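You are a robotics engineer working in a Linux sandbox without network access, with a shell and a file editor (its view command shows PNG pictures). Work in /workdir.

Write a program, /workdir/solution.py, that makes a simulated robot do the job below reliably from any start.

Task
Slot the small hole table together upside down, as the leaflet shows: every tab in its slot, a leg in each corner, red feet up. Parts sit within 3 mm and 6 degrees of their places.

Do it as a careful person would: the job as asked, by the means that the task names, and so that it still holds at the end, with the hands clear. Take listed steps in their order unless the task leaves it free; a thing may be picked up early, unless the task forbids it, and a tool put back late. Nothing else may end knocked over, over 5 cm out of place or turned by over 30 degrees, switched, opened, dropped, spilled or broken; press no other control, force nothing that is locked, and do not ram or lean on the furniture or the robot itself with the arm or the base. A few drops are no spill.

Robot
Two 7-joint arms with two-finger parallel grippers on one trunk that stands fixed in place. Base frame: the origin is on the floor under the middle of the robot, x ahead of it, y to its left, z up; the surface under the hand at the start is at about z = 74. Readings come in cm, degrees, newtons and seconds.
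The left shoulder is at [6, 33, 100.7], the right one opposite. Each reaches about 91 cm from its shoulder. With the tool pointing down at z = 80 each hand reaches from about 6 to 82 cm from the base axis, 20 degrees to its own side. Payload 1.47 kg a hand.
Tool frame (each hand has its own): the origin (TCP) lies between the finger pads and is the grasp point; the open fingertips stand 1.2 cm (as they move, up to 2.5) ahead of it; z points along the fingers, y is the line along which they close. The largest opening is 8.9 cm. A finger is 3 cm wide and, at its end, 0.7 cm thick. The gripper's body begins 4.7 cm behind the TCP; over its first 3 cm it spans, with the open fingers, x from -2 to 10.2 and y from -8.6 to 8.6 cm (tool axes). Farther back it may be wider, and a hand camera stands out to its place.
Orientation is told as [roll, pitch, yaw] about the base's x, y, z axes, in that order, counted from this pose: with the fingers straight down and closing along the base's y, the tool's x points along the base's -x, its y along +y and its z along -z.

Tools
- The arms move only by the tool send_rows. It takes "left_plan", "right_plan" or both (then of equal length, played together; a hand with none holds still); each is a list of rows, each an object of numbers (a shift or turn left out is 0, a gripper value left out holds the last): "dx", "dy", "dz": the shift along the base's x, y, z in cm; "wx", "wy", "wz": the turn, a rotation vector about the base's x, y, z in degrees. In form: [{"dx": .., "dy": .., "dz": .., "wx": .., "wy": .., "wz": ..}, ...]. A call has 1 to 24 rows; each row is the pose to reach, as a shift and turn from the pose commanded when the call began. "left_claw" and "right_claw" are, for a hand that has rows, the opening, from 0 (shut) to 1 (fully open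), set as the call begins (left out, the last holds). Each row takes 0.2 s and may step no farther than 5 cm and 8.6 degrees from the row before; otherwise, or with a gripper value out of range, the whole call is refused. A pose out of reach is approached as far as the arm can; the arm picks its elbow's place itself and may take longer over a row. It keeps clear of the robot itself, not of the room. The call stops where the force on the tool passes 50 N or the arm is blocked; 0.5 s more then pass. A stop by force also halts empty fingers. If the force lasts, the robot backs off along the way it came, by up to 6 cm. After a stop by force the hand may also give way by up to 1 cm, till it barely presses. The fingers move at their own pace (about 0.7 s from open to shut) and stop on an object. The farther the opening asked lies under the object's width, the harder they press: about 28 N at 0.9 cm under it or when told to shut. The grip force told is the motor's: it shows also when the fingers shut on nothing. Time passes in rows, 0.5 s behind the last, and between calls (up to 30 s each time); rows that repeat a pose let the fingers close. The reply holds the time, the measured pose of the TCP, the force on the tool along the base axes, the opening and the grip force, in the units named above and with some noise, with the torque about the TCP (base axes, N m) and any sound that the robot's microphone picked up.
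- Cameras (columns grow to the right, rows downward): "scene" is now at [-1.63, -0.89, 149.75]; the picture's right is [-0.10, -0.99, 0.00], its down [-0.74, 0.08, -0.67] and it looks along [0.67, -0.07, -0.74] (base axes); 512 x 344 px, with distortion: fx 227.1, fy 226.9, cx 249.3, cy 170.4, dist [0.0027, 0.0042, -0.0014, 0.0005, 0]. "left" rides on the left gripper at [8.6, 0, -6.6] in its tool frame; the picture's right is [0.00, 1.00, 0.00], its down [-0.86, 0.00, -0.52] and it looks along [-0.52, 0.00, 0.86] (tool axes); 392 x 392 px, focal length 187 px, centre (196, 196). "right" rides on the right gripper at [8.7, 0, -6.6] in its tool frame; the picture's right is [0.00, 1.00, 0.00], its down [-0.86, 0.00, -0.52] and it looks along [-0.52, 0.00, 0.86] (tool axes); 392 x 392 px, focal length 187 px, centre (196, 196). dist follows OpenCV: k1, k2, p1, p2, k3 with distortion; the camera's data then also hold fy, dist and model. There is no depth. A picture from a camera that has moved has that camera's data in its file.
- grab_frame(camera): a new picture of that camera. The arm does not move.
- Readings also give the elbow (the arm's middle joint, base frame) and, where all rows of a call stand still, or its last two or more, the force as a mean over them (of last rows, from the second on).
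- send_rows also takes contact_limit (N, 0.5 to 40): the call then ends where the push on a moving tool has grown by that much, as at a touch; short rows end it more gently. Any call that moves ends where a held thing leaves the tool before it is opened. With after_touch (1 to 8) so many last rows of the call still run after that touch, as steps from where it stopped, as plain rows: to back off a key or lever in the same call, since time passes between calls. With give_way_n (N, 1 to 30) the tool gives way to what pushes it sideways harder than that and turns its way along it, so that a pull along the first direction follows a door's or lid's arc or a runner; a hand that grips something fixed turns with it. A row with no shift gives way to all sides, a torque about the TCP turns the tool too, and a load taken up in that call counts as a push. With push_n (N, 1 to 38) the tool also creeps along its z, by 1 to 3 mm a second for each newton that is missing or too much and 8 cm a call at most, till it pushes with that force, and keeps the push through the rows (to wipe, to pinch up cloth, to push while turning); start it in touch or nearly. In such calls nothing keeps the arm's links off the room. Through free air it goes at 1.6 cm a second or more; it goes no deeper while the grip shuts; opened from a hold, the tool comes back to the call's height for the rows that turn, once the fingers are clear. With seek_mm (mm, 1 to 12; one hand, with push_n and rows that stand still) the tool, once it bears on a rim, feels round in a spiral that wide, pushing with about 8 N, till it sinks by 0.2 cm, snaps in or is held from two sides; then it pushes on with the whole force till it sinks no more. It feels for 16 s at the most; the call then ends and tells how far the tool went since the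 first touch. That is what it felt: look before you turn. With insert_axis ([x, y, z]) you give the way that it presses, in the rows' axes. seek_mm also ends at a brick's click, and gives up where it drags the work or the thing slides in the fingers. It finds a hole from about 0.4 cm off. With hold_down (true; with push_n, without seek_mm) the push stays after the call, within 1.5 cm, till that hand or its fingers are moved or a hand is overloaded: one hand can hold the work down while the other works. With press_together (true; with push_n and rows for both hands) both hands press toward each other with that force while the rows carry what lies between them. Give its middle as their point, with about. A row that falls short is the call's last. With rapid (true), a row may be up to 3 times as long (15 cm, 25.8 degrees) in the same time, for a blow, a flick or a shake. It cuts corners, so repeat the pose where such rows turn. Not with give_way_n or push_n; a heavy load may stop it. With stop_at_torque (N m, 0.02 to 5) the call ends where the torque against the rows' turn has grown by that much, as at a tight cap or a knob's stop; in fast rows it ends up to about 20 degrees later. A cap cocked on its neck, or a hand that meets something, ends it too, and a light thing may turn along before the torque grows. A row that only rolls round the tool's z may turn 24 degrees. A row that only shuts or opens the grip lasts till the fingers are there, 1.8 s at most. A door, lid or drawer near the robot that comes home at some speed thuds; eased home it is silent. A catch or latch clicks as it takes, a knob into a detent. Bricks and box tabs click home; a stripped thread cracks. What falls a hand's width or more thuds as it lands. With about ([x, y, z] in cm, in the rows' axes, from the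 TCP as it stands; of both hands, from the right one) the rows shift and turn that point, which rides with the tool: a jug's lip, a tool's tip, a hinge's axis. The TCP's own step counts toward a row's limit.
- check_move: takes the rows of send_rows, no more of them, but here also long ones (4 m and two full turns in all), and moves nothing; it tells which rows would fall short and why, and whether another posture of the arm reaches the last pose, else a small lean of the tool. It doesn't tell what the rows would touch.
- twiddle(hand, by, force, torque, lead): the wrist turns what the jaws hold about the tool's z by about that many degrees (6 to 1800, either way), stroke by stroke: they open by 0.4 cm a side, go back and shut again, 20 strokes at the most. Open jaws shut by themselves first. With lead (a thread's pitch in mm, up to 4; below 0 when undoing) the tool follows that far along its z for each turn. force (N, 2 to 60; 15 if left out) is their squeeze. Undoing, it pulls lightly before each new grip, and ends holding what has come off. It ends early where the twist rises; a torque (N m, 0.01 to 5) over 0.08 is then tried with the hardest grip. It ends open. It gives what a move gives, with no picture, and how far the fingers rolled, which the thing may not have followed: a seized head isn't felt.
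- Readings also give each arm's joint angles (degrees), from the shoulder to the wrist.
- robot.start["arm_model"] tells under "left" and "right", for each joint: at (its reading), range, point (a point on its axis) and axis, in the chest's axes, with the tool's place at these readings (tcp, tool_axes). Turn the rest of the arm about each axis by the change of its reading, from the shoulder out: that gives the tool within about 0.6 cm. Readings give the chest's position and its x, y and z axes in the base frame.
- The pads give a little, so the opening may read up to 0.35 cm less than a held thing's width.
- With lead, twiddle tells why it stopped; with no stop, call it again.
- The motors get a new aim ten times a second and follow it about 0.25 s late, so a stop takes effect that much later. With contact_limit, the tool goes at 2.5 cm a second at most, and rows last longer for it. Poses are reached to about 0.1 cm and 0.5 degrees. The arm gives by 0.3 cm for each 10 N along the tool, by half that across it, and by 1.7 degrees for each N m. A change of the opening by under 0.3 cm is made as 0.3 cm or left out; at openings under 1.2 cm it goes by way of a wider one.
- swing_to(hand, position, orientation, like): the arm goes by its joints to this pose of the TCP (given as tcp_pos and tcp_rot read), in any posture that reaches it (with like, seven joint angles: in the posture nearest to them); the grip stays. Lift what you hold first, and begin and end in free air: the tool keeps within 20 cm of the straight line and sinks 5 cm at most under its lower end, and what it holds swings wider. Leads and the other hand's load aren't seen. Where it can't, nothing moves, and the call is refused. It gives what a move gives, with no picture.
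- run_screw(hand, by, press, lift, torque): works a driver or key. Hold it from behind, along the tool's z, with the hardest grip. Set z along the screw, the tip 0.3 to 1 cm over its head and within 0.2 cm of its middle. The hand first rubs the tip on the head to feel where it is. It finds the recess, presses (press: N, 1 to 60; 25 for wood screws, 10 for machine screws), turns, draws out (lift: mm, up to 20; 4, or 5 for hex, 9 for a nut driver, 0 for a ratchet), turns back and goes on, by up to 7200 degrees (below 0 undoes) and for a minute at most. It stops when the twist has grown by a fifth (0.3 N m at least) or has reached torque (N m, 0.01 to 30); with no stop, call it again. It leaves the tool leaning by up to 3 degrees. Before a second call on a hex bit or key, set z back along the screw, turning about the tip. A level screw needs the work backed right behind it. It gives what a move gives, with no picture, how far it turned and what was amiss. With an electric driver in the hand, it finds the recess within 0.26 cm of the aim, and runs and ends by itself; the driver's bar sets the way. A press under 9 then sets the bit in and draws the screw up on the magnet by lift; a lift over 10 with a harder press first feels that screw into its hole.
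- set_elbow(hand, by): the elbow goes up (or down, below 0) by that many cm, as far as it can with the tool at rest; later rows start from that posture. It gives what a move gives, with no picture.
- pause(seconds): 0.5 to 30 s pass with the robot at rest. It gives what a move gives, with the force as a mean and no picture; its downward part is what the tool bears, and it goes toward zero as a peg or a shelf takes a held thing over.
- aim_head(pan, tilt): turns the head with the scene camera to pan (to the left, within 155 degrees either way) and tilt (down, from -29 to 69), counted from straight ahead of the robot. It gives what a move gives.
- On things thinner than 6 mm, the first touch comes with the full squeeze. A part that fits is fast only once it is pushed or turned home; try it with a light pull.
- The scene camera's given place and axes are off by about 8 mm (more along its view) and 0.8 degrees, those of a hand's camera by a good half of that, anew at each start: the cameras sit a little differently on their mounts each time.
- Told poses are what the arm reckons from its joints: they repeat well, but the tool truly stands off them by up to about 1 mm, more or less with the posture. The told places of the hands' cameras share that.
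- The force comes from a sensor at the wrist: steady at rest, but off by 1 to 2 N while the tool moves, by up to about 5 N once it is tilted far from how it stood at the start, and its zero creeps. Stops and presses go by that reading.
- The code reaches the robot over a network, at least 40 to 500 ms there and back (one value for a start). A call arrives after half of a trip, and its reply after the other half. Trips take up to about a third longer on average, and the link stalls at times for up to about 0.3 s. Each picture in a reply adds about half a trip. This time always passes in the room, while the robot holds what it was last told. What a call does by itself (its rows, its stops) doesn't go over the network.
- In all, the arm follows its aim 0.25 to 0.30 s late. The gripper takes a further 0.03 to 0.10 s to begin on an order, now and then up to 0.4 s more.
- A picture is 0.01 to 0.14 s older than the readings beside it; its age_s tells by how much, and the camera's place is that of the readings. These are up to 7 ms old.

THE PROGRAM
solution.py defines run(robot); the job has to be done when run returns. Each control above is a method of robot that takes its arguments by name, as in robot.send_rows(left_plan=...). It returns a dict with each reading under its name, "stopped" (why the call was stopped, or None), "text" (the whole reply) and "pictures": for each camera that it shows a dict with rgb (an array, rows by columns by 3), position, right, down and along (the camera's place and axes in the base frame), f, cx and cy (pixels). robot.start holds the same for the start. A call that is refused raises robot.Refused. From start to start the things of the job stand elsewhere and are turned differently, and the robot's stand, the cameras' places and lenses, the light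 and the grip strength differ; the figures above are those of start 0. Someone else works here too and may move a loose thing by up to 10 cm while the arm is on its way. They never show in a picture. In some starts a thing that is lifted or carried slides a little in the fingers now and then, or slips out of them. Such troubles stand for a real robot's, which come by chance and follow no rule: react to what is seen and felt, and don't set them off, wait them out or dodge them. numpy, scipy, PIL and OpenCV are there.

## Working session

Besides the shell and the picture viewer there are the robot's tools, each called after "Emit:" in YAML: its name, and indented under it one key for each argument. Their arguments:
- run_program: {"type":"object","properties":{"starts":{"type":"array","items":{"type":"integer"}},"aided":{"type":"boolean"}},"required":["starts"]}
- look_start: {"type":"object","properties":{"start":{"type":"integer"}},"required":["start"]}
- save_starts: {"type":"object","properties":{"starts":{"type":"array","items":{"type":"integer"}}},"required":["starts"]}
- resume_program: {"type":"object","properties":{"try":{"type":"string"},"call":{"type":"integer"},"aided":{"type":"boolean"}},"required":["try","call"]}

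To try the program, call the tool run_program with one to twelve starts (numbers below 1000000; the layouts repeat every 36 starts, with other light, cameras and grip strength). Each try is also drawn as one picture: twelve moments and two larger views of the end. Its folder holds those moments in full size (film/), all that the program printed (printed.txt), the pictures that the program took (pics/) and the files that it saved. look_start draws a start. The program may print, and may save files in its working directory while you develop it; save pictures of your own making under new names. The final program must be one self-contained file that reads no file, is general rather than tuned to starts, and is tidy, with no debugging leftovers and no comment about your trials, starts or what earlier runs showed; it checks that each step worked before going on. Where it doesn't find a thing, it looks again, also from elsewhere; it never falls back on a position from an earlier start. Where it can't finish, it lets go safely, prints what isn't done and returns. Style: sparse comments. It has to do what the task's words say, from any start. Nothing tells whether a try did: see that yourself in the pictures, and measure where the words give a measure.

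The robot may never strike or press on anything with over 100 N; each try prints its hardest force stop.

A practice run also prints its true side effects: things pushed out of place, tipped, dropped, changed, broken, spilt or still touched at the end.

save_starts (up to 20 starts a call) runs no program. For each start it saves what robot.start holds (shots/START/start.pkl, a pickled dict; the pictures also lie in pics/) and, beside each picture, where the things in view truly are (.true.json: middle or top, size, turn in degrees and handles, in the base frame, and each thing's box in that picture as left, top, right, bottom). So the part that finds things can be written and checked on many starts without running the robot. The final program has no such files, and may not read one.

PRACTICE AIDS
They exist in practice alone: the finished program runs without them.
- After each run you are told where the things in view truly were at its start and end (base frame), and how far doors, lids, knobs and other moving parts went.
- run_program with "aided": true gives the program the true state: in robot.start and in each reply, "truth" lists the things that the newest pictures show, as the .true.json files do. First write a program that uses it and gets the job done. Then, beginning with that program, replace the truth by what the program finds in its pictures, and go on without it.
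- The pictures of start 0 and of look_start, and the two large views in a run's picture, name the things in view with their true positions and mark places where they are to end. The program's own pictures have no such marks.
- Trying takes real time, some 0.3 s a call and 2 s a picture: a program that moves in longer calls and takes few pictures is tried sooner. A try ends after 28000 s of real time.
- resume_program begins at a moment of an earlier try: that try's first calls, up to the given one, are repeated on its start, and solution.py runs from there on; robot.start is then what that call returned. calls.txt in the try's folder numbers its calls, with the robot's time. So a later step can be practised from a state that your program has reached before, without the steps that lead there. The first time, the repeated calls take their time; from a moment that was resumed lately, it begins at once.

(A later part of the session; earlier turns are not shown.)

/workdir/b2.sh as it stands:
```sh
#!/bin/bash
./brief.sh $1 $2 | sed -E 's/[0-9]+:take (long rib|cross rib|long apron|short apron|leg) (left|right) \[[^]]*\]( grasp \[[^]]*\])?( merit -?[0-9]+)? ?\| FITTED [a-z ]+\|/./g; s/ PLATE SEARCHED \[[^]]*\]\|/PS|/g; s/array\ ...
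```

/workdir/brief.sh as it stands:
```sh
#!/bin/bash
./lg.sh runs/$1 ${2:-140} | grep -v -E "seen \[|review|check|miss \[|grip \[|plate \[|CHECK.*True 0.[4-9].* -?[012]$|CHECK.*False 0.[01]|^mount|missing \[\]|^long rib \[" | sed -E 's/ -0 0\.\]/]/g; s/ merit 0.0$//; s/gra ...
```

```bash
cd /workdir && ./b2.sh 052_start2057; echo; ./b2.sh 052_start2056; echo; grep -n -B12 -A12 "on its way up" runs/052_start2057/log.txt | cut -c1-170
```

```text
...158:park at [44 -27 85 90]|take leg right [64 -28 85 152] |176:take cross rib right [61 -20 79 -179] |TROUBLE a cross rib slipped out of the fingers| FOUND ('cross rib', [61, -20, 79, 0, -0 , -0.])|..281:take long apron left [62 29 79 -179] |TROUBLE a long apron slipped out of the fingers| FOUND ('long apron', [60, 29, 79 , -179, 2, -0])|307:RESCUE long apron [60 29 79 -179 2 -0]|park at [54 42 79 180]|take long apron left [60 29 79 -179 2 -0] merit -0| UNWIND left [93 -25 -89 85 154 -94 -158]|.364:park at [44 -19 85 90]|take leg left [48 -14 84 92] |.421:park at [78 -31 85 135]|take leg right [54 -29 84 154] grasp [0 0 -1 0 30 0.] merit -1|TROUBLE a leg slipped out of the fingers| FOUND ('leg', [64, -30, 84, 57, -0 , -0.])|.484:take leg left [44 26 84 -128] |TROUBLE the hand met something on its way up|TROUBLE a leg slipped out of the fingers| FOUND ('leg', [54, 36, 76, 137, 0 , 90.])|507:RESCUE leg [54 36 76 137 0 90.]|park at [46 33 76 45 -90 45.]|take leg left [54 36 76 127 -90 99] grasp [1 0 -8 0 -50 180.] merit -1| FOUND ('leg', [46, 33, 75, 179, 1, -90])|533:RESCUE leg [46 33 75 179 1 -90]|park at [46 38 85 90]|take leg left [46 33 75 11 88 102] grasp [-0 0 -3 0 -45 0.] merit -1|TROUBLE a leg slipped out of the fingers| FOUND ('leg', [36, 37, 75, -111, 0 , 90.])|556:RESCUE leg [36 37 75 -111 0 90.]|park at [46 33 76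 45 -90 45.]|take leg left [36 37 75 -42 -90 20] grasp [0 0 -8 0 -75 180.] merit -1|TROUBLE a leg slipped out of the fingers| FOUND ('leg', [40, 32, 76, -37, -90 , 89])|576:RESCUE leg [40 32 76 -37 -90 89]|park at [48 40 85 135]|take leg left [40 32 76 -37 -90 89] grasp [0 0 -1 0 75 0.] merit -5|...692:take leg left [48 40 85 135] |TROUBLE a leg slipped out of the fingers|PS| FOUND ('leg', [44 , 26, 75, -14, -1, 89])|711:RESCUE leg [44 26 75 -14 -1 89]|park at [46 38 85 90]|take leg left [44 26 75 -25 88 78] grasp [-0 0 -3 0 -45 0.] merit -0|.759: CHECK long apron True 0 -9|769:STRAIGHTEN long apron 12| UNWIND left [35 19 -81 84 -160 -92 154]|792:DONE|

.84:drag to [59 7 74 93]|park at [63 -29 85 90]|take leg right [53 6 84 168] |TROUBLE a leg slipped out of the fingers| FOUND ('leg', [63, -29, 84, 90 , 0 , 0])|110:drag to [59 7 74 93]|park at [73 -25 85 135]|take leg right [54 -2 84 170] |127:drag to [61 9 74 93]|park at [59 46 85 135]|take leg left [56 15 84 102] |145:drag to [61 9 74 93]|take long rib left [66 11 79 93] | dragged [56 8 78 94 25 0.] T [0 -0 0] w 0 |.210:take cross rib right [71 -15 79 179] |TROUBLE a cross rib slipped out of the fingers| FOUND ('cross rib', [72, -17, 79, -180 , -0, -34])|238:RESCUE cross rib [72 -17 79 -180 -0 -34]|park at [55 -21 85 135]|take leg right [73 -25 84 134] |269:RESCUE cross rib [72 -17 79 179 -0 -34]|park at [81 2 85 180]|take leg right [63 -29 84 -90 -0 -0] grasp [1 0 -1 0 60 0.] merit -3| SWING to [63 -30 90 -90 60 -0] joints [-23 80 33 24 -153 -86 79] from [63 -29 89 -97 59 -0] T [-0|300:RESCUE cross rib [72 -17 79 179 -0 -34]|park at [81 14 85 180]|take leg left [55 -22 84 135] grasp [0 0 -1 0 30 0.] merit -1| UNWIND right [94 -22 -94 84 157 -93 -161]|TROUBLE a leg slipped out of the fingers| FOUND ('leg', [47, -10, 75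, -142, 88, 100])| FOUND None| FOUND None| FOUND None| FOUND ('leg', [61, -1, 76, 98 , 85, 37])|357:RESCUE cross rib [72 -17 79 179 0 -34]|SHOVE right [59 -16 76 89] [61 -16 76 89]| shoved [61 -15 76 90 0 0.] T [-0 0 -0] w 0 stopped in row 5 (right hand): the force on the tool changed by as much a| FOUND None| CHECK leg False -0 0| FOUND ('leg', [61, -0, 76, -72, -84, -46])|385:RESCUE cross rib [71 -17 79 179 -0 -39]|park at [67 -25 79 180]|take cross rib right [71 -8 79 179] | FOUND None| CHECK leg False -0 0| FOUND ('leg', [61, -0, 76, -71, -84, -46])|429:RESCUE cross rib [72 -17 79 179 -0 -38]|park at [59 -29 79 180]|take short apron right [71 -11 79 179] | FOUND None| CHECK leg False -0 0| FOUND ('leg', [61, -1, 76 , 150, -2, 86])|475:RESCUE cross rib [72 -17 79 179 -0 -38]|hand over at [44 0 86 120 0 -45.]|take cross rib left [72 -17 79 179 -0 -38] grasp [1 -2 -2 0 -0 90.] merit -3|take cross rib right [43 -0 85 -63 4 49] grasp [4 0 -0 0 15 0.] merit -1|502:park at [71 -21 79 180]|511:RESCUE leg [47 -10 75 -145 89 96]|park at [55 -17 85 90]|take leg right [47 -10 75 -145 89 96] grasp [-0 0 -3 0 -30 0.] merit -0|531:RESCUE leg [61 -1 76 150 -2 86]|park at [81 14 85 180]|take leg left [55 -17 85 90] grasp [0 0 -1 0 30 0.] merit -1| FOUND ('short apron', [71, -18, 79, -0, 0, -6])|562:RESCUE leg [61 -0 76 151 -4 86]|park at [55 -10 76 18 90 -71]|take leg right [61 -0 76 108 84 47] grasp [-0 0 -9 -0 60 180.] merit -2| FOUND ('leg', [55, -10, 75, -172, 87, 97])|593:RESCUE leg [55 -10 75 -172 87 97]|park at [55 -11 85 45]|take leg left [55 -10 75 -172 87 97] grasp [-0 0 -3 0 -45 0.] merit -3| UNWIND right [93 -25 -89 85 154 -94 -158]|.654:take cross rib right [71 -21 79 -179] | RETRY| FITTED cross rib|..806:take short apron right [59 -29 78 179] grasp [0 0 -0 0 35 0.] merit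 -0|PS| FITTED short apron|...950:take leg left [81 14 85 180] grasp [0 0 -1 0 30 0.] merit -1| RETRY|PS|PS|PS| FITTED leg|1011:take leg left [81 2 85 180] grasp [0 0 -1 0 45 0.] merit -2|PS| FITTED leg| CHECK leg True 0 0| CHECK long apron True 0 -9| CHECK short apron True 0 -9| CHECK leg False 0 0|1057:STRAIGHTEN long apron 8| 
CHECK short apron True 0 -9|1079:STRAIGHTEN short apron 4|1101:DONE|

267-      [-0.02 -0.    0.25 -0.07  0.11  0.16] F [0.2  0.04 0.5 ] aim 0.25 
268-      [-0.06 -0.01 -0.01 -0.07  0.11  0.16] F [ 0.04 -0.2   0.8 ] aim 0.01 
269-      [-0.07 -0.03 -0.02 -0.01  0.11  0.08] F [0.26 0.25 3.6 ] aim -0.21 
270-   FITTED short apron
271-   plate [58.15  4.5  74.63 79.65] 0.81 791
272-   CHECK short apron True 0.74 0
273-== call 484
274-take leg left [  44.22   26.3    84.96 -128.96   -0.      0.  ] grasp [ 0.   0.  -1.4  0.  15.   0. ] merit 0.0
275-   seen [ 0.   -0.05  0.    0.5  -0.    0.  ] 0.65 47
276-   seen [-0.03  0.01  0.    0.4  -0.    0.  ] 0.76 55
277-   gripped -0.1 [  44.18   26.37   83.54 -128.2    14.8     0.1 ] F [0.1 0.3 0.5] T [-0.02  0.02  0.01] w 4.0 
278-   gripped -0.1 [  44.18   26.37   83.54 -128.2    14.8     0.1 ] F [0.1 0.3 0.5] T [-0.02  0.02  0.01] w 4.0 
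279:TROUBLE the hand met something on its way up
280-TROUBLE a leg slipped out of the fingers
281-   plate [58.32  4.42 74.6  79.68] 0.8 2184
282-   FOUND ('leg', array([ 54.31,  36.18,  76.09, 137.35,   0.  ,  90.  ]), 0.73, 0.59)
283-== call 507
284-RESCUE leg [ 54.31  36.18  76.09 137.35   0.    90.  ]
285-park at [ 46.12  33.01  76.    45.   -90.    45.  ]
286-take leg left [ 54.31  36.18  76.09 127.54 -90.    99.82] grasp [  1.6   0.   -8.    0.  -50.  180. ] merit -1.8
287-   seen [-0.08 -0.    0.28 -0.01  0.59  0.37] 0.74 45
288-   seen [-0.05  0.03 -0.12  0.   -0.27 -0.09] 0.85 17
289-   gripped 0.0 [ 49.13  30.5   77.49  47.4  -40.8    0.5 ] F [-0.1 -0.1  0.2] T [-0.05 -0.01  0.01] w 4.0 
290-   gripped 0.0 [ 49.13  30.5   77.49  47.4  -40.8    0.5 ] F [-0.1 -0.1  0.2] T [-0.05 -0.01  0.01] w 4.0 
291-   down [ 46.13  40.89  77.5  -90.2  -40.7    0.3 ] F [-0.3  0.4 -2.9] T [ 0.   -0.04  0.03] w 4.0 stopped in row 7 (left hand): the force on the tool changed by as m
```

```bash
cd /workdir && cp -r src src_v11 && cat final.py && python3 final.py solution.py; wc solution.py; grep -n "log(\|hs(\|keep(\|stash\|checkpoint\|show(\|pickle\|open(\|# dev\|torque" solution.py; grep -n "#" solution.py | cut -c1-170; awk 'length>120' solution.py | head
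```

```text
"""Builds the final program from src/ without the development hooks."""
import ast,glob,sys,collections,re
text=''.join(open(f).read() for f in sorted(glob.glob('/workdir/src/[0-3]*.py')))
lines=text.split('\n'); drop=set()
for node in ast.walk(ast.parse(text)):
    if isinstance(node,ast.Expr) and isinstance(node.value,ast.Call) and getattr(node.value.func,'id','') in ('log','keep','hs','stash','checkpoint'):
        drop|=set(range(node.lineno-1,node.end_lineno))
text='\n'.join(l for i,l in enumerate(lines) if i not in drop and not l.endswith('# dev')).replace('make_job(robot)','Job(robot)')
tree=ast.parse(text)
open(sys.argv[1],'w').write(text)
words=collections.Counter(re.findall(r'[A-Za-z_]\w*',text))
print('lines',text.count('\n'),'once:',[n for n in {getattr(x,'name',None) or getattr(x,'attr',None) or getattr(x,'id',None) for x in ast.walk(tree) if isinstance(x,(ast.FunctionDef,ast.ClassDef)) or isinstance(getattr(x,'ctx',None),ast.Store)} if n and words[n]<2])
loads={x.attr for x in ast.walk(tree) if isinstance(x,ast.Attribute) and isinstance(x.ctx,ast.Load)}
print('attrs never read:',{x.attr for x in ast.walk(tree) if isinstance(x,ast.Attribute) and isinstance(x.ctx,ast.Store)}-loads)
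for f in ast.walk(tree):
    if isinstance(f,ast.FunctionDef):
        st={x.id for x in ast.walk(f) if isinstance(x,ast.Name) and isinstance(x.ctx,ast.Store)}|{a.arg for a in f.args.args}
        ld={x.id for x in ast.walk(f) if isinstance(x,ast.Name) and isinstance(x.ctx,ast.Load)}
        if st-ld-{'_','self'}: print('unused in',f.name,st-ld-{'_','self'})
import builtins
defined={x.id for x in ast.walk(tree) if isinstance(x,ast.Name) and isinstance(x.ctx,ast.Store)}|{x.arg for x in ast.walk(tree) if isinstance(x,ast.arg)}|{x.name for x in ast.walk(tree) if isinstance(x,(ast.FunctionDef,ast.ClassDef,ast.ExceptHandler))}|{(a.asname or a.name) for x in ast.walk(tree) if isinstance(x,(ast.Import,ast.ImportFrom)) for a in x.names}|set(dir(builtins))
print('undefined:',{x.id for x in ast.walk(tree) if isinstance(x,ast.Name)}-defined)
for i,l in enumerate(text.split('\n')):
    if len(l)>120: print(i+1,len(l),l)
lines 2169 once: ['run']
attrs never read: set()
undefined: set()
  2169  13160 108958 solution.py
532:            shade = np.log(cv2.GaussianBlur(picture, (0, 0), 0.7).clip(0) + 8)
676:    shade = np.log(cv2.GaussianBlur(view.rgb, (0, 0), 0.8) + 15)
26:# Half length, tab middle and half length, hole radius and middles, notch middle and edge.
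34:# The leaflet's steps in order: each part's places on the plate as x, y, yaw.
44:# ---------------------------------------------------------------- geometry
123:    # Pairs whose upright bounding boxes lie far apart need no closer look.
150:# ---------------------------------------------------------------- shapes
273:# ---------------------------------------------------------------- vision
348:        # A wall that is only a pixel wide blurs into its edge.
350:        # Seen edge on, a strip shows only its top.
376:        # Blur is even on both sides of an edge only in linear light.
530:            # Seen at a slant, a table's side would pass for its top.
813:# ---------------------------------------------------------------- arms
939:        # The motors take whole steps of 1 mm and half a degree.
999:# ---------------------------------------------------------------- grasps
1001:# The hand's pose on a part before and after the fingers close.
1132:# ---------------------------------------------------------------- what stands where
1342:                # What topples here should neither fall off the table nor come to lie out of reach.
1450:# ---------------------------------------------------------------- the job
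1456:# Heights above its seat at which a part may catch on something. It rests on the first
1457:# when it is set down 1 cm nearer the plate's middle along the axes in ASIDE.
1486:    # Moving about
1580:    # Finding the kit
1733:    # Handling
1749:            # The hand will see the strip edge on, which tells little of its place along its length.
1785:                # The part needs room to turn into line with the fingers.
1857:            # A firmer push turns a strip that hangs askew until it rests on both sides.
1902:        # Legs that are in already leave a strip no room to be set down beside its seat.
2079:            # Drawn lengthwise, the strip creeps in the fingers and would ride up out of its slots.
2089:    # The steps
```

```bash
cd /workdir && sed -n 270,815p solution.py
```

```text
    return np.array(boxes)


# ---------------------------------------------------------------- vision

def directions(picture):
    """Edge directions as complex numbers of twice their normal's angle, from 0 (faint) to 1 in size."""
    slope = cv2.Sobel(picture, -1, 1, 0) + 1j * cv2.Sobel(picture, -1, 0, 1)
    return (slope ** 2).sum(2) / ((np.abs(slope) ** 2).sum(2) + 70 ** 2)


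def levelled(rgb):
    """Raises the contrast of a dim or soft picture, and smooths the grain that this brings out."""
    grey = rgb.mean(2)
    strong = np.percentile(np.hypot(cv2.Sobel(grey, -1, 1, 0), cv2.Sobel(grey, -1, 0, 1)), 97)
    gain = float(np.clip(235 / (strong + 1), 1, 1.8))
    return gain * cv2.GaussianBlur(rgb, (0, 0), 0.4 * gain)


class View:
    """A picture with its camera. mount holds that camera's offset from its told place."""

    def __init__(self, picture, mount=None, blockers=()):
        self.rgb = levelled(np.asarray(picture['rgb'], np.float32))
        self.directions = directions(self.rgb)
        self.told = np.eye(4)
        axes = np.column_stack([picture[key] for key in ('right', 'down', 'along')])
        self.told[:3] = np.c_[Rotation.from_matrix(axes).as_matrix(), picture['position']]
        self.focal = np.array([picture['f'], picture.get('fy', picture['f'])])
        self.centre = np.array([picture['cx'], picture['cy']]) - 0.5
        self.radial = np.asarray(picture.get('dist', (0, 0)))[:2]
        self.mount = np.zeros(6) if mount is None else mount
        self.blockers = list(blockers)

    @property
    def pose(self):
        return self.told @ frame(*self.mount)

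    def pixels(self, points):
        """Where points of the camera's frame fall in the picture."""
        flat = points[..., :2] / np.maximum(points[..., 2:], 0.1)
        square = np.minimum((flat ** 2).sum(-1, keepdims=True), 4)
        return flat * (1 + square * (self.radial[0] + square * self.radial[1])) * self.focal + self.centre

    def project(self, points):
        return self.pixels(apply(inverse(self.pose), points))

    def on_level(self, pixel, z):
        pose = self.pose
        ray = (pixel - self.centre) / self.focal @ pose[:3, :2].T + pose[:3, 2]
        return pose[:3, 3] + ray * (z - pose[2, 3]) / np.minimum(ray[..., 2:], -1e-3)

    def shows(self, points, blockers=()):
        pixels = self.project(points)
        seen = ((pixels > 3) & (pixels < np.array(self.rgb.shape[1::-1]) - 4)).all(1)
        seen[seen] = ~hidden(self.pose[:3, 3], points[seen], self.blockers + list(blockers))
        return seen

    def colours(self, pixels):
        rows = np.clip(pixels, -9, 999).astype(np.float32).reshape(len(pixels), -1, 2)
        found = cv2.remap(self.rgb, rows, None, cv2.INTER_CUBIC, borderMode=cv2.BORDER_REPLICATE)
        return found.reshape(pixels.shape[:-1] + (3,))


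class Sight:
    """The edges of a part that one view shows."""

    def __init__(self, view, part, blockers=()):
        edges = EDGES[part.kind]
        self.view = view
        to_camera = inverse(view.pose) @ part.pose
        sight = inverse(to_camera)[:3, 3] - edges[:, :3]
        face, wall = ((sight * edges[:, i:i + 3]).sum(1) > 0 for i in (6, 9))
        self.edges = edges
        pixels, normals = self.normals(to_camera)
        below = view.pixels(apply(to_camera, edges[:, :3] - edges[:, 6:9] * edges[:, 12:13]))
        width = np.abs(((below - pixels) * normals).sum(1))
        keep = edges[np.arange(len(edges)), 13 + face + 2 * wall] > 0
        # A wall that is only a pixel wide blurs into its edge.
        keep &= ~(wall & (width > 0.3) & (width < 1.5))
        # Seen edge on, a strip shows only its top.
        if part.kind in STRIPS:
            keep &= (np.abs(sight[:, 1]) > 0.06 * np.linalg.norm(sight, axis=1)) | (edges[:, 2] > -0.01)
        self.edges = edges[keep & view.shows(apply(part.pose, edges[:, :3]), blockers)]

    def normals(self, to_camera):
        pixels = self.view.pixels(apply(to_camera, self.edges[:, :3]))
        along = self.view.pixels(apply(to_camera, self.edges[:, :3] + 0.01 * self.edges[:, 3:6])) - pixels
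        along /= np.linalg.norm(along, axis=1, keepdims=True) + 1e-12
        return pixels, along[:, ::-1] * [1, -1]

    def likeness(self, to_camera):
        """For each edge, from -1 to 1, how well the picture shows it right where it is expected."""
        pixels, normals = self.normals(to_camera)
        shown = map_coordinates(self.view.directions, pixels.T[::-1], order=1)
        return (shown * (normals @ [1, -1j]) ** 2).real

    def locate(self, to_camera, reach):
        """Finds each edge within reach pixels of where it is expected."""
        self.found = np.zeros(len(self.edges), bool)
        self.pixels, self.across = self.normals(to_camera)
        if not len(self.edges):
            return
        steps = np.arange(-reach - 1, reach + 1.01, 0.25)
        grid = (self.pixels[:, None, None] + steps[:, None, None] * self.across[:, None, None]
                + np.array([[-1], [0], [1]]) * (self.across[:, ::-1] * [1, -1])[:, None, None])
        # Blur is even on both sides of an edge only in linear light.
        light = np.maximum(self.view.colours(grid).mean(2), 1) ** 2.2
        profile = light / (2.2 * light.mean((1, 2), keepdims=True) ** (1.2 / 2.2))
        slope, steps = np.linalg.norm(profile[:, 4:] - profile[:, :-4], axis=2), steps[2:-2]
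        before, here, after = slope[:, :-2], slope[:, 1:-1], slope[:, 2:]
        merit = here * (here >= before) * (here > after) * np.exp(-(steps[1:-1] / reach) ** 2)
        best = np.arange(len(merit)), merit.argmax(1)
        bend = np.minimum(before[best] - 2 * here[best] + after[best], -1e-6)
        offset = steps[1:-1][best[1]] + 0.125 * (before[best] - after[best]) / bend
        self.found = merit[best] > 8
        self.pixels = self.pixels + offset[:, None] * self.across

    def misses(self, to_camera):
        expected = self.view.pixels(apply(to_camera, self.edges[self.found, :3]))
        return ((self.pixels[self.found] - expected) * self.across[self.found]).sum(1)


def fit(sights, transforms, spread, reaches=(4, 3, 2, 1.5), located=False):
    """Finds the small offsets x, about spread in size, at which the part-to-camera transforms(x)
    lay the sights on their pictures. Returns x, and the share and count of edges that agree."""
    spread = np.asarray(spread, float)
    x = np.zeros(len(spread))

    def misses(offsets):
        return np.concatenate([s.misses(t) for s, t in zip(sights, transforms(offsets * spread))])

    for reach in reaches:
        if not located:
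            for sight, transform in zip(sights, transforms(x * spread)):
                sight.locate(transform, reach)
        miss = misses(x)
        slopes = np.column_stack([(misses(x + d) - miss) / 0.01 for d in 0.01 * np.eye(len(x))])
        change = np.zeros(len(x))
        for _ in range(6):
            weight = 4 / (1 + ((miss + slopes @ change) / (0.2 * reach)) ** 2)
            weighted = slopes.T * weight
            change = -np.linalg.solve(weighted @ slopes + np.eye(len(x)), weighted @ miss + x)
        x += change
    for sight, transform in zip(sights, transforms(x * spread)):
        sight.count = int((np.abs(sight.misses(transform)) < 0.6).sum())
    count = sum(sight.count for sight in sights)
    return x * spread, count / max(1, sum(len(sight.edges) for sight in sights)), count


def refine(part, views, blockers=(), spread=(1, 1, 0.03, 8, 0, 0), reaches=(4, 3, 2, 1.5), fitted=(), starts=()):
    """Fits a part to views; spread tells how free it is along and about its own axes. fitted lists
    the parts that ride on it, and starts further offsets to begin from."""
    places = [frame()] + [seat.pose for seat in fitted]
    group = [part] + [seat.on(part.pose) for seat in fitted]
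    boxes = [member.box for member in group]
    sights = [Sight(view, member, list(blockers) + boxes[:i] + boxes[i + 1:])
              for view in views for i, member in enumerate(group)]
    best = None
    for start in (frame(), *starts):
        to_cameras = [inverse(view.pose) @ part.pose @ start for view in views]
        x, support, count = fit(sights, lambda x: [to_camera @ frame(*x) @ place for to_camera in to_cameras
                                                   for place in places], spread, reaches)
        if best is None or count > 1.1 * best.count:
            best = Part(part.kind, part.pose @ start @ frame(*x))
            best.support, best.count, best.sights = support, count, sights
            best.counts = [sight.count for sight in sights]
    return best


def leaning(roll):
    return frame(z=-STRIP_BODY, roll=roll) @ frame(z=STRIP_BODY)


def refit(part, views, blockers, spread):
    """Fits a part from several starts, since neighbouring edges are easily taken for each other."""
    starts = [frame(y=0.35), frame(y=-0.35)]
    if part.kind == 'leg':
        starts += [frame(0.35), frame(-0.35)]
    else:
        starts += [leaning(roll) for roll in (8, -8) if spread[5]]
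        starts += [frame(x) for x in (0.7, -0.7, 1.4, -1.4, 2.1, -2.1) if spread[0] > 0.3]
    seen = refine(part, views, blockers, spread, starts=starts)
    seen.support *= not lacks_foot(seen, views, blockers)
    return seen


def presence(part, views, blockers):
    """How well the views show a part in its place, from -1 to 1, and by what angle it leans there.
    None if they show too little of that place."""
    sights = [Sight(view, part, blockers) for view in views]
    if sum(len(sight.edges) for sight in sights) < 30:
        return None

    def likeness(offset):
        return np.concatenate([s.likeness(inverse(s.view.pose) @ part.pose @ offset) for s in sights]).mean()

    best, lean = max((likeness(leaning(roll)), roll) for roll in ([0] if part.kind == 'leg' else range(-16, 17)))
    raised = max(likeness(frame(z=z, tilt=tilt)) for z, tilt in ((0.5, 0), (0.3, 2), (0.3, -2)))
    return best * (raised < best + 0.05 and not lacks_foot(part, views, blockers)), lean


class Area:
    """A level patch of the table, in square cells."""

    def __init__(self, xs, ys, cell=0.2):
        self.cell = cell
        self.points = np.stack(np.meshgrid(np.arange(*xs, cell), np.arange(*ys, cell)), -1)

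    @classmethod
    def around(cls, pose, radius, cell=0.2):
        x, y = pose[:2, 3]
        return cls((x - radius, x + radius), (y - radius, y + radius), cell)

    def picture(self, view, z, blockers=()):
        """The view as seen from straight above at height z, and which cells it shows."""
        points = np.dstack([self.points, np.full(self.points.shape[:2], z)])
        coarse = points[::3, ::3]
        seen = view.shows(coarse.reshape(-1, 3), blockers).reshape(coarse.shape[:2]).astype(np.uint8)
        seen = cv2.resize(seen, points.shape[1::-1], interpolation=cv2.INTER_NEAREST)
        return view.colours(view.project(points)), cv2.erode(seen, np.ones((5, 5))) > 0

    def directions(self, views, z, blockers=()):
        total, count = 0, 0
        for view in views:
            picture, seen = self.picture(view, z, blockers)
            total = total + seen * directions(picture)
            count = count + seen
        return total / np.maximum(count, 1)

    def search(self, views, z, outline, yaws, count, apart, blockers=()):
        """The poses at height z at which a flat outline lies best on the views' edges."""
        size = self.points.shape[:2]
        pad = int(np.abs(outline[:, :2]).max() * 1.5 / self.cell)
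        shape = [fft.next_fast_len(n + pad) for n in size]
        spectrum = fft.fft2(self.directions(views, z, blockers).astype(np.complex64), shape)
        best, best_yaw = np.full(size, -1.0), np.zeros(size)
        for yaw in yaws:
            spin = np.exp(1j * np.radians(yaw))
            at = -(outline[:, :2] @ [1, 1j]) * spin / self.cell
            stamp = np.zeros(shape, np.complex64)
            np.add.at(stamp, (np.rint(at.imag).astype(int), np.rint(at.real).astype(int)),
                      -np.conj((outline[:, 2:] @ [1, 1j]) * spin) ** 2 / len(outline))
            score = fft.ifft2(spectrum * fft.fft2(stamp)).real[:size[0], :size[1]]
            best_yaw[score > best] = yaw
            best = np.maximum(best, score)
        found = []
        for _ in range(count):
            cell = np.unravel_index(best.argmax(), size)
            pose = frame(*self.points[cell], z, best_yaw[cell])
            found.append((pose, best[cell]))
            local = np.abs((self.points - pose[:2, 3]) @ pose[:2, :2])
            best[(local < apart).all(2)] = -1
        return found

    def bare_table(self, views, blockers):
        """For each cell, how far it lies from anything that is neither table nor among the blockers."""
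        votes = np.zeros(self.points.shape[:2])
        for view in views:
            picture, seen = self.picture(view, TABLE, [grown(b, 0.6) for b in blockers])
            # Seen at a slant, a table's side would pass for its top.
            seen &= np.linalg.norm(self.points - view.pose[:2, 3], axis=2) < 0.75 * (view.pose[2, 3] - TABLE)
            shade = np.log(cv2.GaussianBlur(picture, (0, 0), 0.7).clip(0) + 8)
            tint = shade - shade[..., 1:2] * (1, 0, 1)
            warm = seen & (tint[..., 0] - tint[..., 2] > 0.3)
            if warm.sum() > 100:
                wood = (np.abs(tint - np.median(tint[warm], 0)) < (0.12, 0.7, 0.2)).all(2)
                votes += seen * np.where(wood, 1.1, -1)
        bare = votes > 0
        for b in blockers:
            gap = (np.abs((self.points - b[:2, 3]) @ b[:2, :3]) - b[3, :3]).max(2)
            bare |= (gap < 1.5) | (gap < 4) & (votes == 0)
        return cv2.distanceTransform(np.pad(bare, 1).astype(np.uint8), cv2.DIST_L2, 5)[1:-1, 1:-1] * self.cell

    def value(self, cells, points):
        index = (np.atleast_2d(points)[:, :2] - self.points[0, 0]) / self.cell
        return map_coordinates(cells, index.T[::-1], order=1)


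def top_outline(kind, face=frame()):
    """The outline of the part's face that lies level on top when the part has the pose face."""
    edges = EDGES[kind]
    points, along = apply(face, edges[:, :3]), edges[:, 3:6] @ face[:3, :3].T
    keep = (np.abs(points[:, 2]) < 0.01) & (np.abs(along[:, 2]) < 0.01)
    return np.c_[points[keep, :2], along[keep, :2]]


def find_plate(views, area, blockers=(), spread=(1, 1, 0.03, 8, 0, 0), fitted=(), yaws=range(0, 180, 2)):
    """The plate, with the parts fitted in it, or None."""
    guesses = [pose for pose, _ in area.search(views, PLATE_TOP, top_outline('plate'), yaws, 4, 2, blockers)]
    tops = [top_outline(seat.kind, shifted(seat.pose, z=-STRIP_BODY)) for seat in fitted if seat.kind != 'leg']
    if len(tops) > 2:
        found = area.search(views, PLATE_TOP + STRIP_BODY, np.vstack(tops), yaws, 4, 2, blockers)
        guesses += [shifted(pose, z=-STRIP_BODY) for pose, _ in found]
    fits = [Part('plate', pose) for pose in guesses]
    for _ in range(2):
        fits = [refine(plate, views, blockers, spread, fitted=fitted) for plate in fits]
    best = max(fits, key=lambda plate: plate.count)
    return best if best.support > (0.52 if fitted else 0.6) and best.count > 60 else None


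def calibrate(plates):
    """From one hand's separate fits of the resting plate: its camera's mount, and the plate."""
    sights = [plate.sights[0] for plate in plates]
    start = frame(*plates[0].pose[:2, 3], PLATE_TOP, heading(plates[0].pose))
    starts = [start @ frame(yaw=180 * round((heading(plate.pose) - heading(start)) / 180)) for plate in plates]

    def transforms(x):
        return [inverse(sight.view.told @ frame(*x[:6])) @ shifted(pose, *x[6:9] + sag) @ frame(yaw=x[9])
                for sight, pose, sag in zip(sights, starts, x[10:].reshape(-1, 3))]

    spread = [1, 1, 1, 1, 1, 1, 3, 3, 0.1, 3] + [0.03] * 3 * len(sights)
    x, support, _ = fit(sights, transforms, spread, (100, 10, 3, 1.5, 1.5), located=True)
    return x[:6], Part('plate', shifted(start, *x[6:9]) @ frame(yaw=x[9])), support


def is_red(view, level=0.28):
    red, green, blue = cv2.split(cv2.GaussianBlur(view.rgb, (0, 0), 0.8))
    return (red - np.maximum(green, blue)) > level * (red + green + blue + 30)


def lacks_foot(part, views, blockers):
    """Whether the part is a leg and the views show no red where its foot should be."""
    if part.kind != 'leg':
        return False
    points = apply(part.pose, np.c_[circle(0, 0, 1.1)[:, :2], np.full(12, -FOOT / 2)])
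    blockers = [box(part.pose, (-2.2, 2.2), (-2.2, 2.2), (-FOOT, -FOOT - LEG_BODY)), *blockers]
    red = []
    for view in views:
        column, row = np.rint(view.project(points[view.shows(points, blockers)])).astype(int).T
        red += list(cv2.dilate(is_red(view, 0.17).astype(np.uint8), np.ones((3, 3)))[row, column])
    return len(red) > 5 and np.mean(red) < 0.3


def red_spots(view):
    """The middles and areas, in pixels, of the picture's red patches."""
    _, _, stats, middles = cv2.connectedComponentsWithStats(is_red(view).astype(np.uint8))
    return zip(middles[1:], stats[1:, cv2.CC_STAT_AREA])


def find_standing_legs(views, blockers=(), base=TABLE):
    top, legs = base + LEG_BODY + FOOT, []
    for view in views:
        eye = view.pose
        for middle, area in red_spots(view):
            spot = view.on_level(middle, top - FOOT / 4)
            ray = spot - eye[:3, 3]
            depth = ray @ eye[:3, 2]
            expected = np.pi * (FOOT_RADIUS * view.focal[0]) ** 2 * -ray[2] / depth ** 3
            if not 0.6 < area / expected < 2 or any(np.linalg.norm(leg.pose[:2, 3] - spot[:2]) < 2.5 for leg in legs):
                continue
            fits = [refine(Part('leg', frame(*spot[:2], top, yaw)), views, blockers, (0.5, 0.5, 0.01, 10, 0, 0))
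                    for yaw in range(0, 90, 15)]
            best = max(fits, key=lambda leg: leg.count)
            if best.support > 0.38 and best.count > 40:
                legs.append(best)
    return legs


def tell_strip(line_pose, views, kinds, blockers):
    """Which strip lies along that line, and where on it, going by holes, notches and ends."""
    best = None
    for kind in kinds:
        sights = [Sight(view, Part(kind, line_pose), blockers) for view in views]
        for sight in sights:
            sight.edges = sight.edges[np.abs(sight.edges[:, 3]) < 0.9]
        starts = [inverse(sight.view.pose) @ line_pose for sight in sights]
        for x in np.arange(-4, 4.01, 0.15):
            scores = np.concatenate([s.likeness(start @ frame(x)) for s, start in zip(sights, starts)])
            score = scores.sum() / (len(scores) + 20)
            if best is None or score > best.likeness:
                best = Part(kind, line_pose @ frame(x))
                best.likeness = score
    return best


def find_upright_strips(views, area, top, kinds, count, blockers=()):
    """Strips that stand on edge with their top at that height."""
    found = area.search(views, top, top_outline('short apron'), np.arange(0, 180, 1.5), count, (14, 1.5), blockers)
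    lines = [Part('short apron', pose) for pose, score in found if score > 0.4]
    strips = []
    for strip in lines:
        others = [other.box for other in lines if other is not strip] + list(blockers)
        strip = refine(strip, views, others, (0.01, 0.2, 0.005, 2, 0, 0), (2, 1.5))
        strip = tell_strip(strip.pose, views, kinds, others)
        seen = refine(strip, views, others, (0.2, 0.2, 0.005, 2, 0, 0), (2, 1.5))
        if strip.likeness > 0.25 and sum(count > 40 for count in seen.counts) > 1:
            strips.append(seen)
    return strips


def clues(view, known, on_table):
    """What a view shows beyond the known parts, in four layers: two for the directions of edges,
    one for grey where table should be (below 0 for wood), and one for red."""
    size = view.rgb.shape[1::-1]
    grid = np.stack(np.meshgrid(*(np.arange(1, n, 2) - 0.5 for n in size)), -1)
    ground = view.on_level(grid.reshape(-1, 2), TABLE + 0.05)
    boxes = [part.box for part in known]

    def enlarged(mask, margin):
        mask = cv2.resize(mask.reshape(grid.shape[:2]).astype(np.uint8), size)
        return cv2.erode(mask, np.ones((margin, margin)))

    free = enlarged(~hidden(view.pose[:3, 3], ground, view.blockers), 7)
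    open_ground = enlarged(~hidden(view.pose[:3, 3], ground, boxes), 3)
    table = enlarged(on_table(ground), 3) * free
    shade = np.log(cv2.GaussianBlur(view.rgb, (0, 0), 0.8) + 15)
    warmth = shade[..., 0] - shade[..., 2]
    wood = np.percentile(warmth[table * open_ground > 0], 60) if (table * open_ground).any() else 0.5
    red = is_red(view)
    grey = np.clip((wood - 0.25 - warmth) / 0.1, -1, 1) * ~red
    edges = table * cv2.dilate((grey >= 0).astype(np.uint8), np.ones((5, 5)))
    for part in known:
        lines = EDGES[part.kind][view.shows(apply(part.pose, EDGES[part.kind][:, :3]), boxes)]
        ends = [view.project(apply(part.pose, lines[:, :3] + side * lines[:, 3:6])) for side in (-0.3, 0.3)]
        cv2.polylines(edges, np.rint(np.stack(ends, 1)).astype(np.int32), False, 0, 3)
    edges = edges * directions(200 * shade)
    layers = edges.real, edges.imag, np.where(grey > 0, open_ground * table, free) * grey, red * open_ground
    return np.dstack(layers).astype(np.float32)


def surface(kind):
    """Points on a part's grey body and on its red foot."""
    if kind == 'leg':
        body = list(itertools.product((-1.4, 1.4), (-1.4, 1.4), np.arange(-10.4, -1, 1.1)))
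        return np.array(body), np.c_[circle(0, 0, 1.2, count=8)[:, :2], np.full(8, -0.2)]
    end, _, _, radius, holes, *_ = STRIPS[kind]
    body = [(x, 0, z) for x in np.linspace(0.4 - end, end - 0.4, int(1.4 * end)) for z in (-0.4, -2.25, -4.1)
            if z != -2.25 or np.abs(np.subtract(holes, x)).min() > radius + 0.3]
    return np.array(body), np.zeros((0, 3))


class Stray:
    """Looks for a part that may lie anyhow: random guesses at its pose climb toward the clues."""

    def __init__(self, kind, views, known, on_table):
        self.kind, self.views = kind, views
        self.boxes = [part.box for part in known]
        self.clues = [clues(view, known, on_table) for view in views]
        self.rng = np.random.default_rng(0)
        shape = Part(kind, frame()).box
        self.centre, self.half = shape[:3, 3], shape[3, :3]

    def blurred(self, blur):
        gain = np.float32([1 + blur / 2, 1 + blur / 2, 1, 1])
        return [cv2.GaussianBlur(clue, (0, 0), blur) * gain for clue in self.clues]

    def guesses(self, near, radius, count):
        rng = self.rng
        roll = rng.choice([0, 90, -90], count) + rng.uniform(-60, 60, count) * (rng.random(count) < 0.4)
        tilt = rng.uniform(-45, 45, count) * (rng.random(count) < 0.35) * (self.kind != 'leg')
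        turns = Rotation.from_euler('ZYX', np.c_[rng.uniform(0, 360, count), tilt, roll], degrees=True).as_matrix()
        heights = TABLE + rng.choice([0.3, 0.3, 0.3, 1.5, 3, 5.2], count) + np.abs(turns[:, 2]) @ self.half
        return turns, np.c_[near[:2] + rng.uniform(-radius, radius, (count, 2)), heights]

    def scores(self, turns, centres, layers, step):
        edges = EDGES[self.kind]
        edges = edges[(edges[:, 7] < 0.5) | (self.kind == 'leg')][::step]
        body, foot = surface(self.kind)
        points = (np.vstack([edges[:, :3], body, foot]) - self.centre).T.astype(np.float32)
        first, second = len(edges), len(edges) + len(body)
        total = 0
        for view, layer in zip(self.views, layers):
            turn = (view.pose[:3, :3].T @ turns).astype(np.float32)
            x, y, z = (turn @ points + apply(inverse(view.pose), centres)[..., None].astype(np.float32)).swapaxes(0, 1)
            x, y = x / np.maximum(z, 1), y / np.maximum(z, 1)
            (fx, fy), (cx, cy) = view.focal.tolist(), view.centre.tolist()
            shown = cv2.remap(layer, x * fx + cx, y * fy + cy, cv2.INTER_LINEAR)
            dx, dy, dz = (turn @ edges[:, 3:6].T.astype(np.float32)).swapaxes(0, 1)
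            dx, dy = dx - x[:, :first] * dz, dy - y[:, :first] * dz
            fitting = (shown[:, :first, 0] * (dy * dy - dx * dx) - shown[:, :first, 1] * 2 * dx * dy)
            total += (fitting / (dx * dx + dy * dy + 0.05)).mean(1)
            total += shown[:, first:second, 2].mean(1) * 0.5 + shown[:, second:, 3].sum(1) * 0.04
        return total / len(self.views)

    def part(self, turn, centre):
        pose = frame(*centre - turn @ self.centre)
        pose[:3, :3] = turn
        return Part(self.kind, pose)

    def climb(self, turns, centres, layers, step, size):
        rng, half = self.rng, self.half
        score = self.scores(turns, centres, layers, step)
        swing = 35 / np.hypot(np.roll(half, 1), np.roll(half, 2))
        for _ in range(100):
            scale = size * rng.choice([0.3, 1, 2]) * (rng.random((len(turns), 6)) < 0.6)
            change = rng.normal(0, 1, scale.shape) * scale * np.r_[0.3 + half / 15, swing]
            flip = np.diag([1, -1, -1]) if rng.random() < 0.1 else np.eye(3)
            turned = turns @ flip @ Rotation.from_rotvec(change[:, 3:], degrees=True).as_matrix()
            moved = centres + (turns @ change[:, :3, None])[..., 0]
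            moved[:, 2] = np.maximum(moved[:, 2], TABLE - 0.2 + np.abs(turned[:, 2]) @ half)
            new = self.scores(turned, moved, layers, step)
            better = new > score
            turns[better], centres[better], score[better] = turned[better], moved[better], new[better]
        return score

    def candidates(self, near, radius):
        turns, centres = self.guesses(near, radius, 150000)
        for blur, count, step in ((5, 800, 4), (2.5, 250, 2), (1.2, 60, 1)):
            layers = self.blurred(blur)
            score = np.concatenate([self.scores(turns[i:i + 3000], centres[i:i + 3000], layers, step)
                                    for i in range(0, len(turns), 3000)])
            best = self.distinct(turns, centres, score, count, 0.3 + blur / 4)
            if not best:
                return []
            turns, centres = turns[best], centres[best]
            score = self.climb(turns, centres, layers, step, blur / 5)
        return [self.part(turns[i], centres[i]) for i in self.distinct(turns, centres, score, 8, 0.6)]

    def distinct(self, turns, centres, score, count, overlap):
        """The best guesses that differ from each other and don't lie inside known parts."""
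        order = np.argsort(-score)[:4 * count + 60]
        keys = np.rint(np.c_[centres[order] / 1.5, 3 * turns[order, :, 2]])
        order = order[np.sort(np.unique(keys, axis=0, return_index=True)[1])][:2 * count + 30]
        return [i for i in order if clearance([self.part(turns[i], centres[i]).box], self.boxes) > -overlap][:count]

    def settle(self, part):
        """Fits the part closely: square to the table if it looks so, else at any slant."""
        free = refit(part, self.views, self.boxes, (0.3, 0.3, 0.3, 3, 3, 4))
        if not free.support:
            return free
        free = refine(free, self.views, self.boxes, (0.2, 0.2, 0.2, 2, 2, 3), (2, 1.5))
        up = free.pose[2, :3]
        axis = np.round(up)
        if up @ axis < np.cos(np.radians(10)) or np.abs(axis).sum() != 1:
            return free
        level = frame()
        level[:3, :3] = Rotation.from_rotvec(np.cross(axis, up)).as_matrix()
        level = free.pose @ frame(*self.centre) @ level @ frame(*-self.centre)
        level = refit(Part(part.kind, level), self.views, self.boxes, (0.3, 0.3, 0.3, *3 * np.abs(axis[::-1])))
        return level if level.support > free.support - 0.04 else free

    def find(self, near, hints=(), radius=14):
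        """The likely parts, each with a merit; hints are parts at poses worth a look."""
        found = list(hints) + self.candidates(near, radius)
        if self.kind == 'leg':
            found += [Part('leg', part.pose @ frame(z=-LEG_BODY - 2 * FOOT, roll=180)) for part in found]
        found = [self.settle(part) for part in found]
        layers = self.blurred(1.2)
        for part in found:
            part.merit = self.scores(part.pose[None, :3, :3], part.centre[None], layers, 1)[0] * part.support ** 2
        return [part for part in found if part.support > 0.5 and part.count > 70 and part.merit > 0.1]

# ---------------------------------------------------------------- arms

ROW_KEYS = ('dx', 'dy', 'dz', 'wx', 'wy', 'wz')
```

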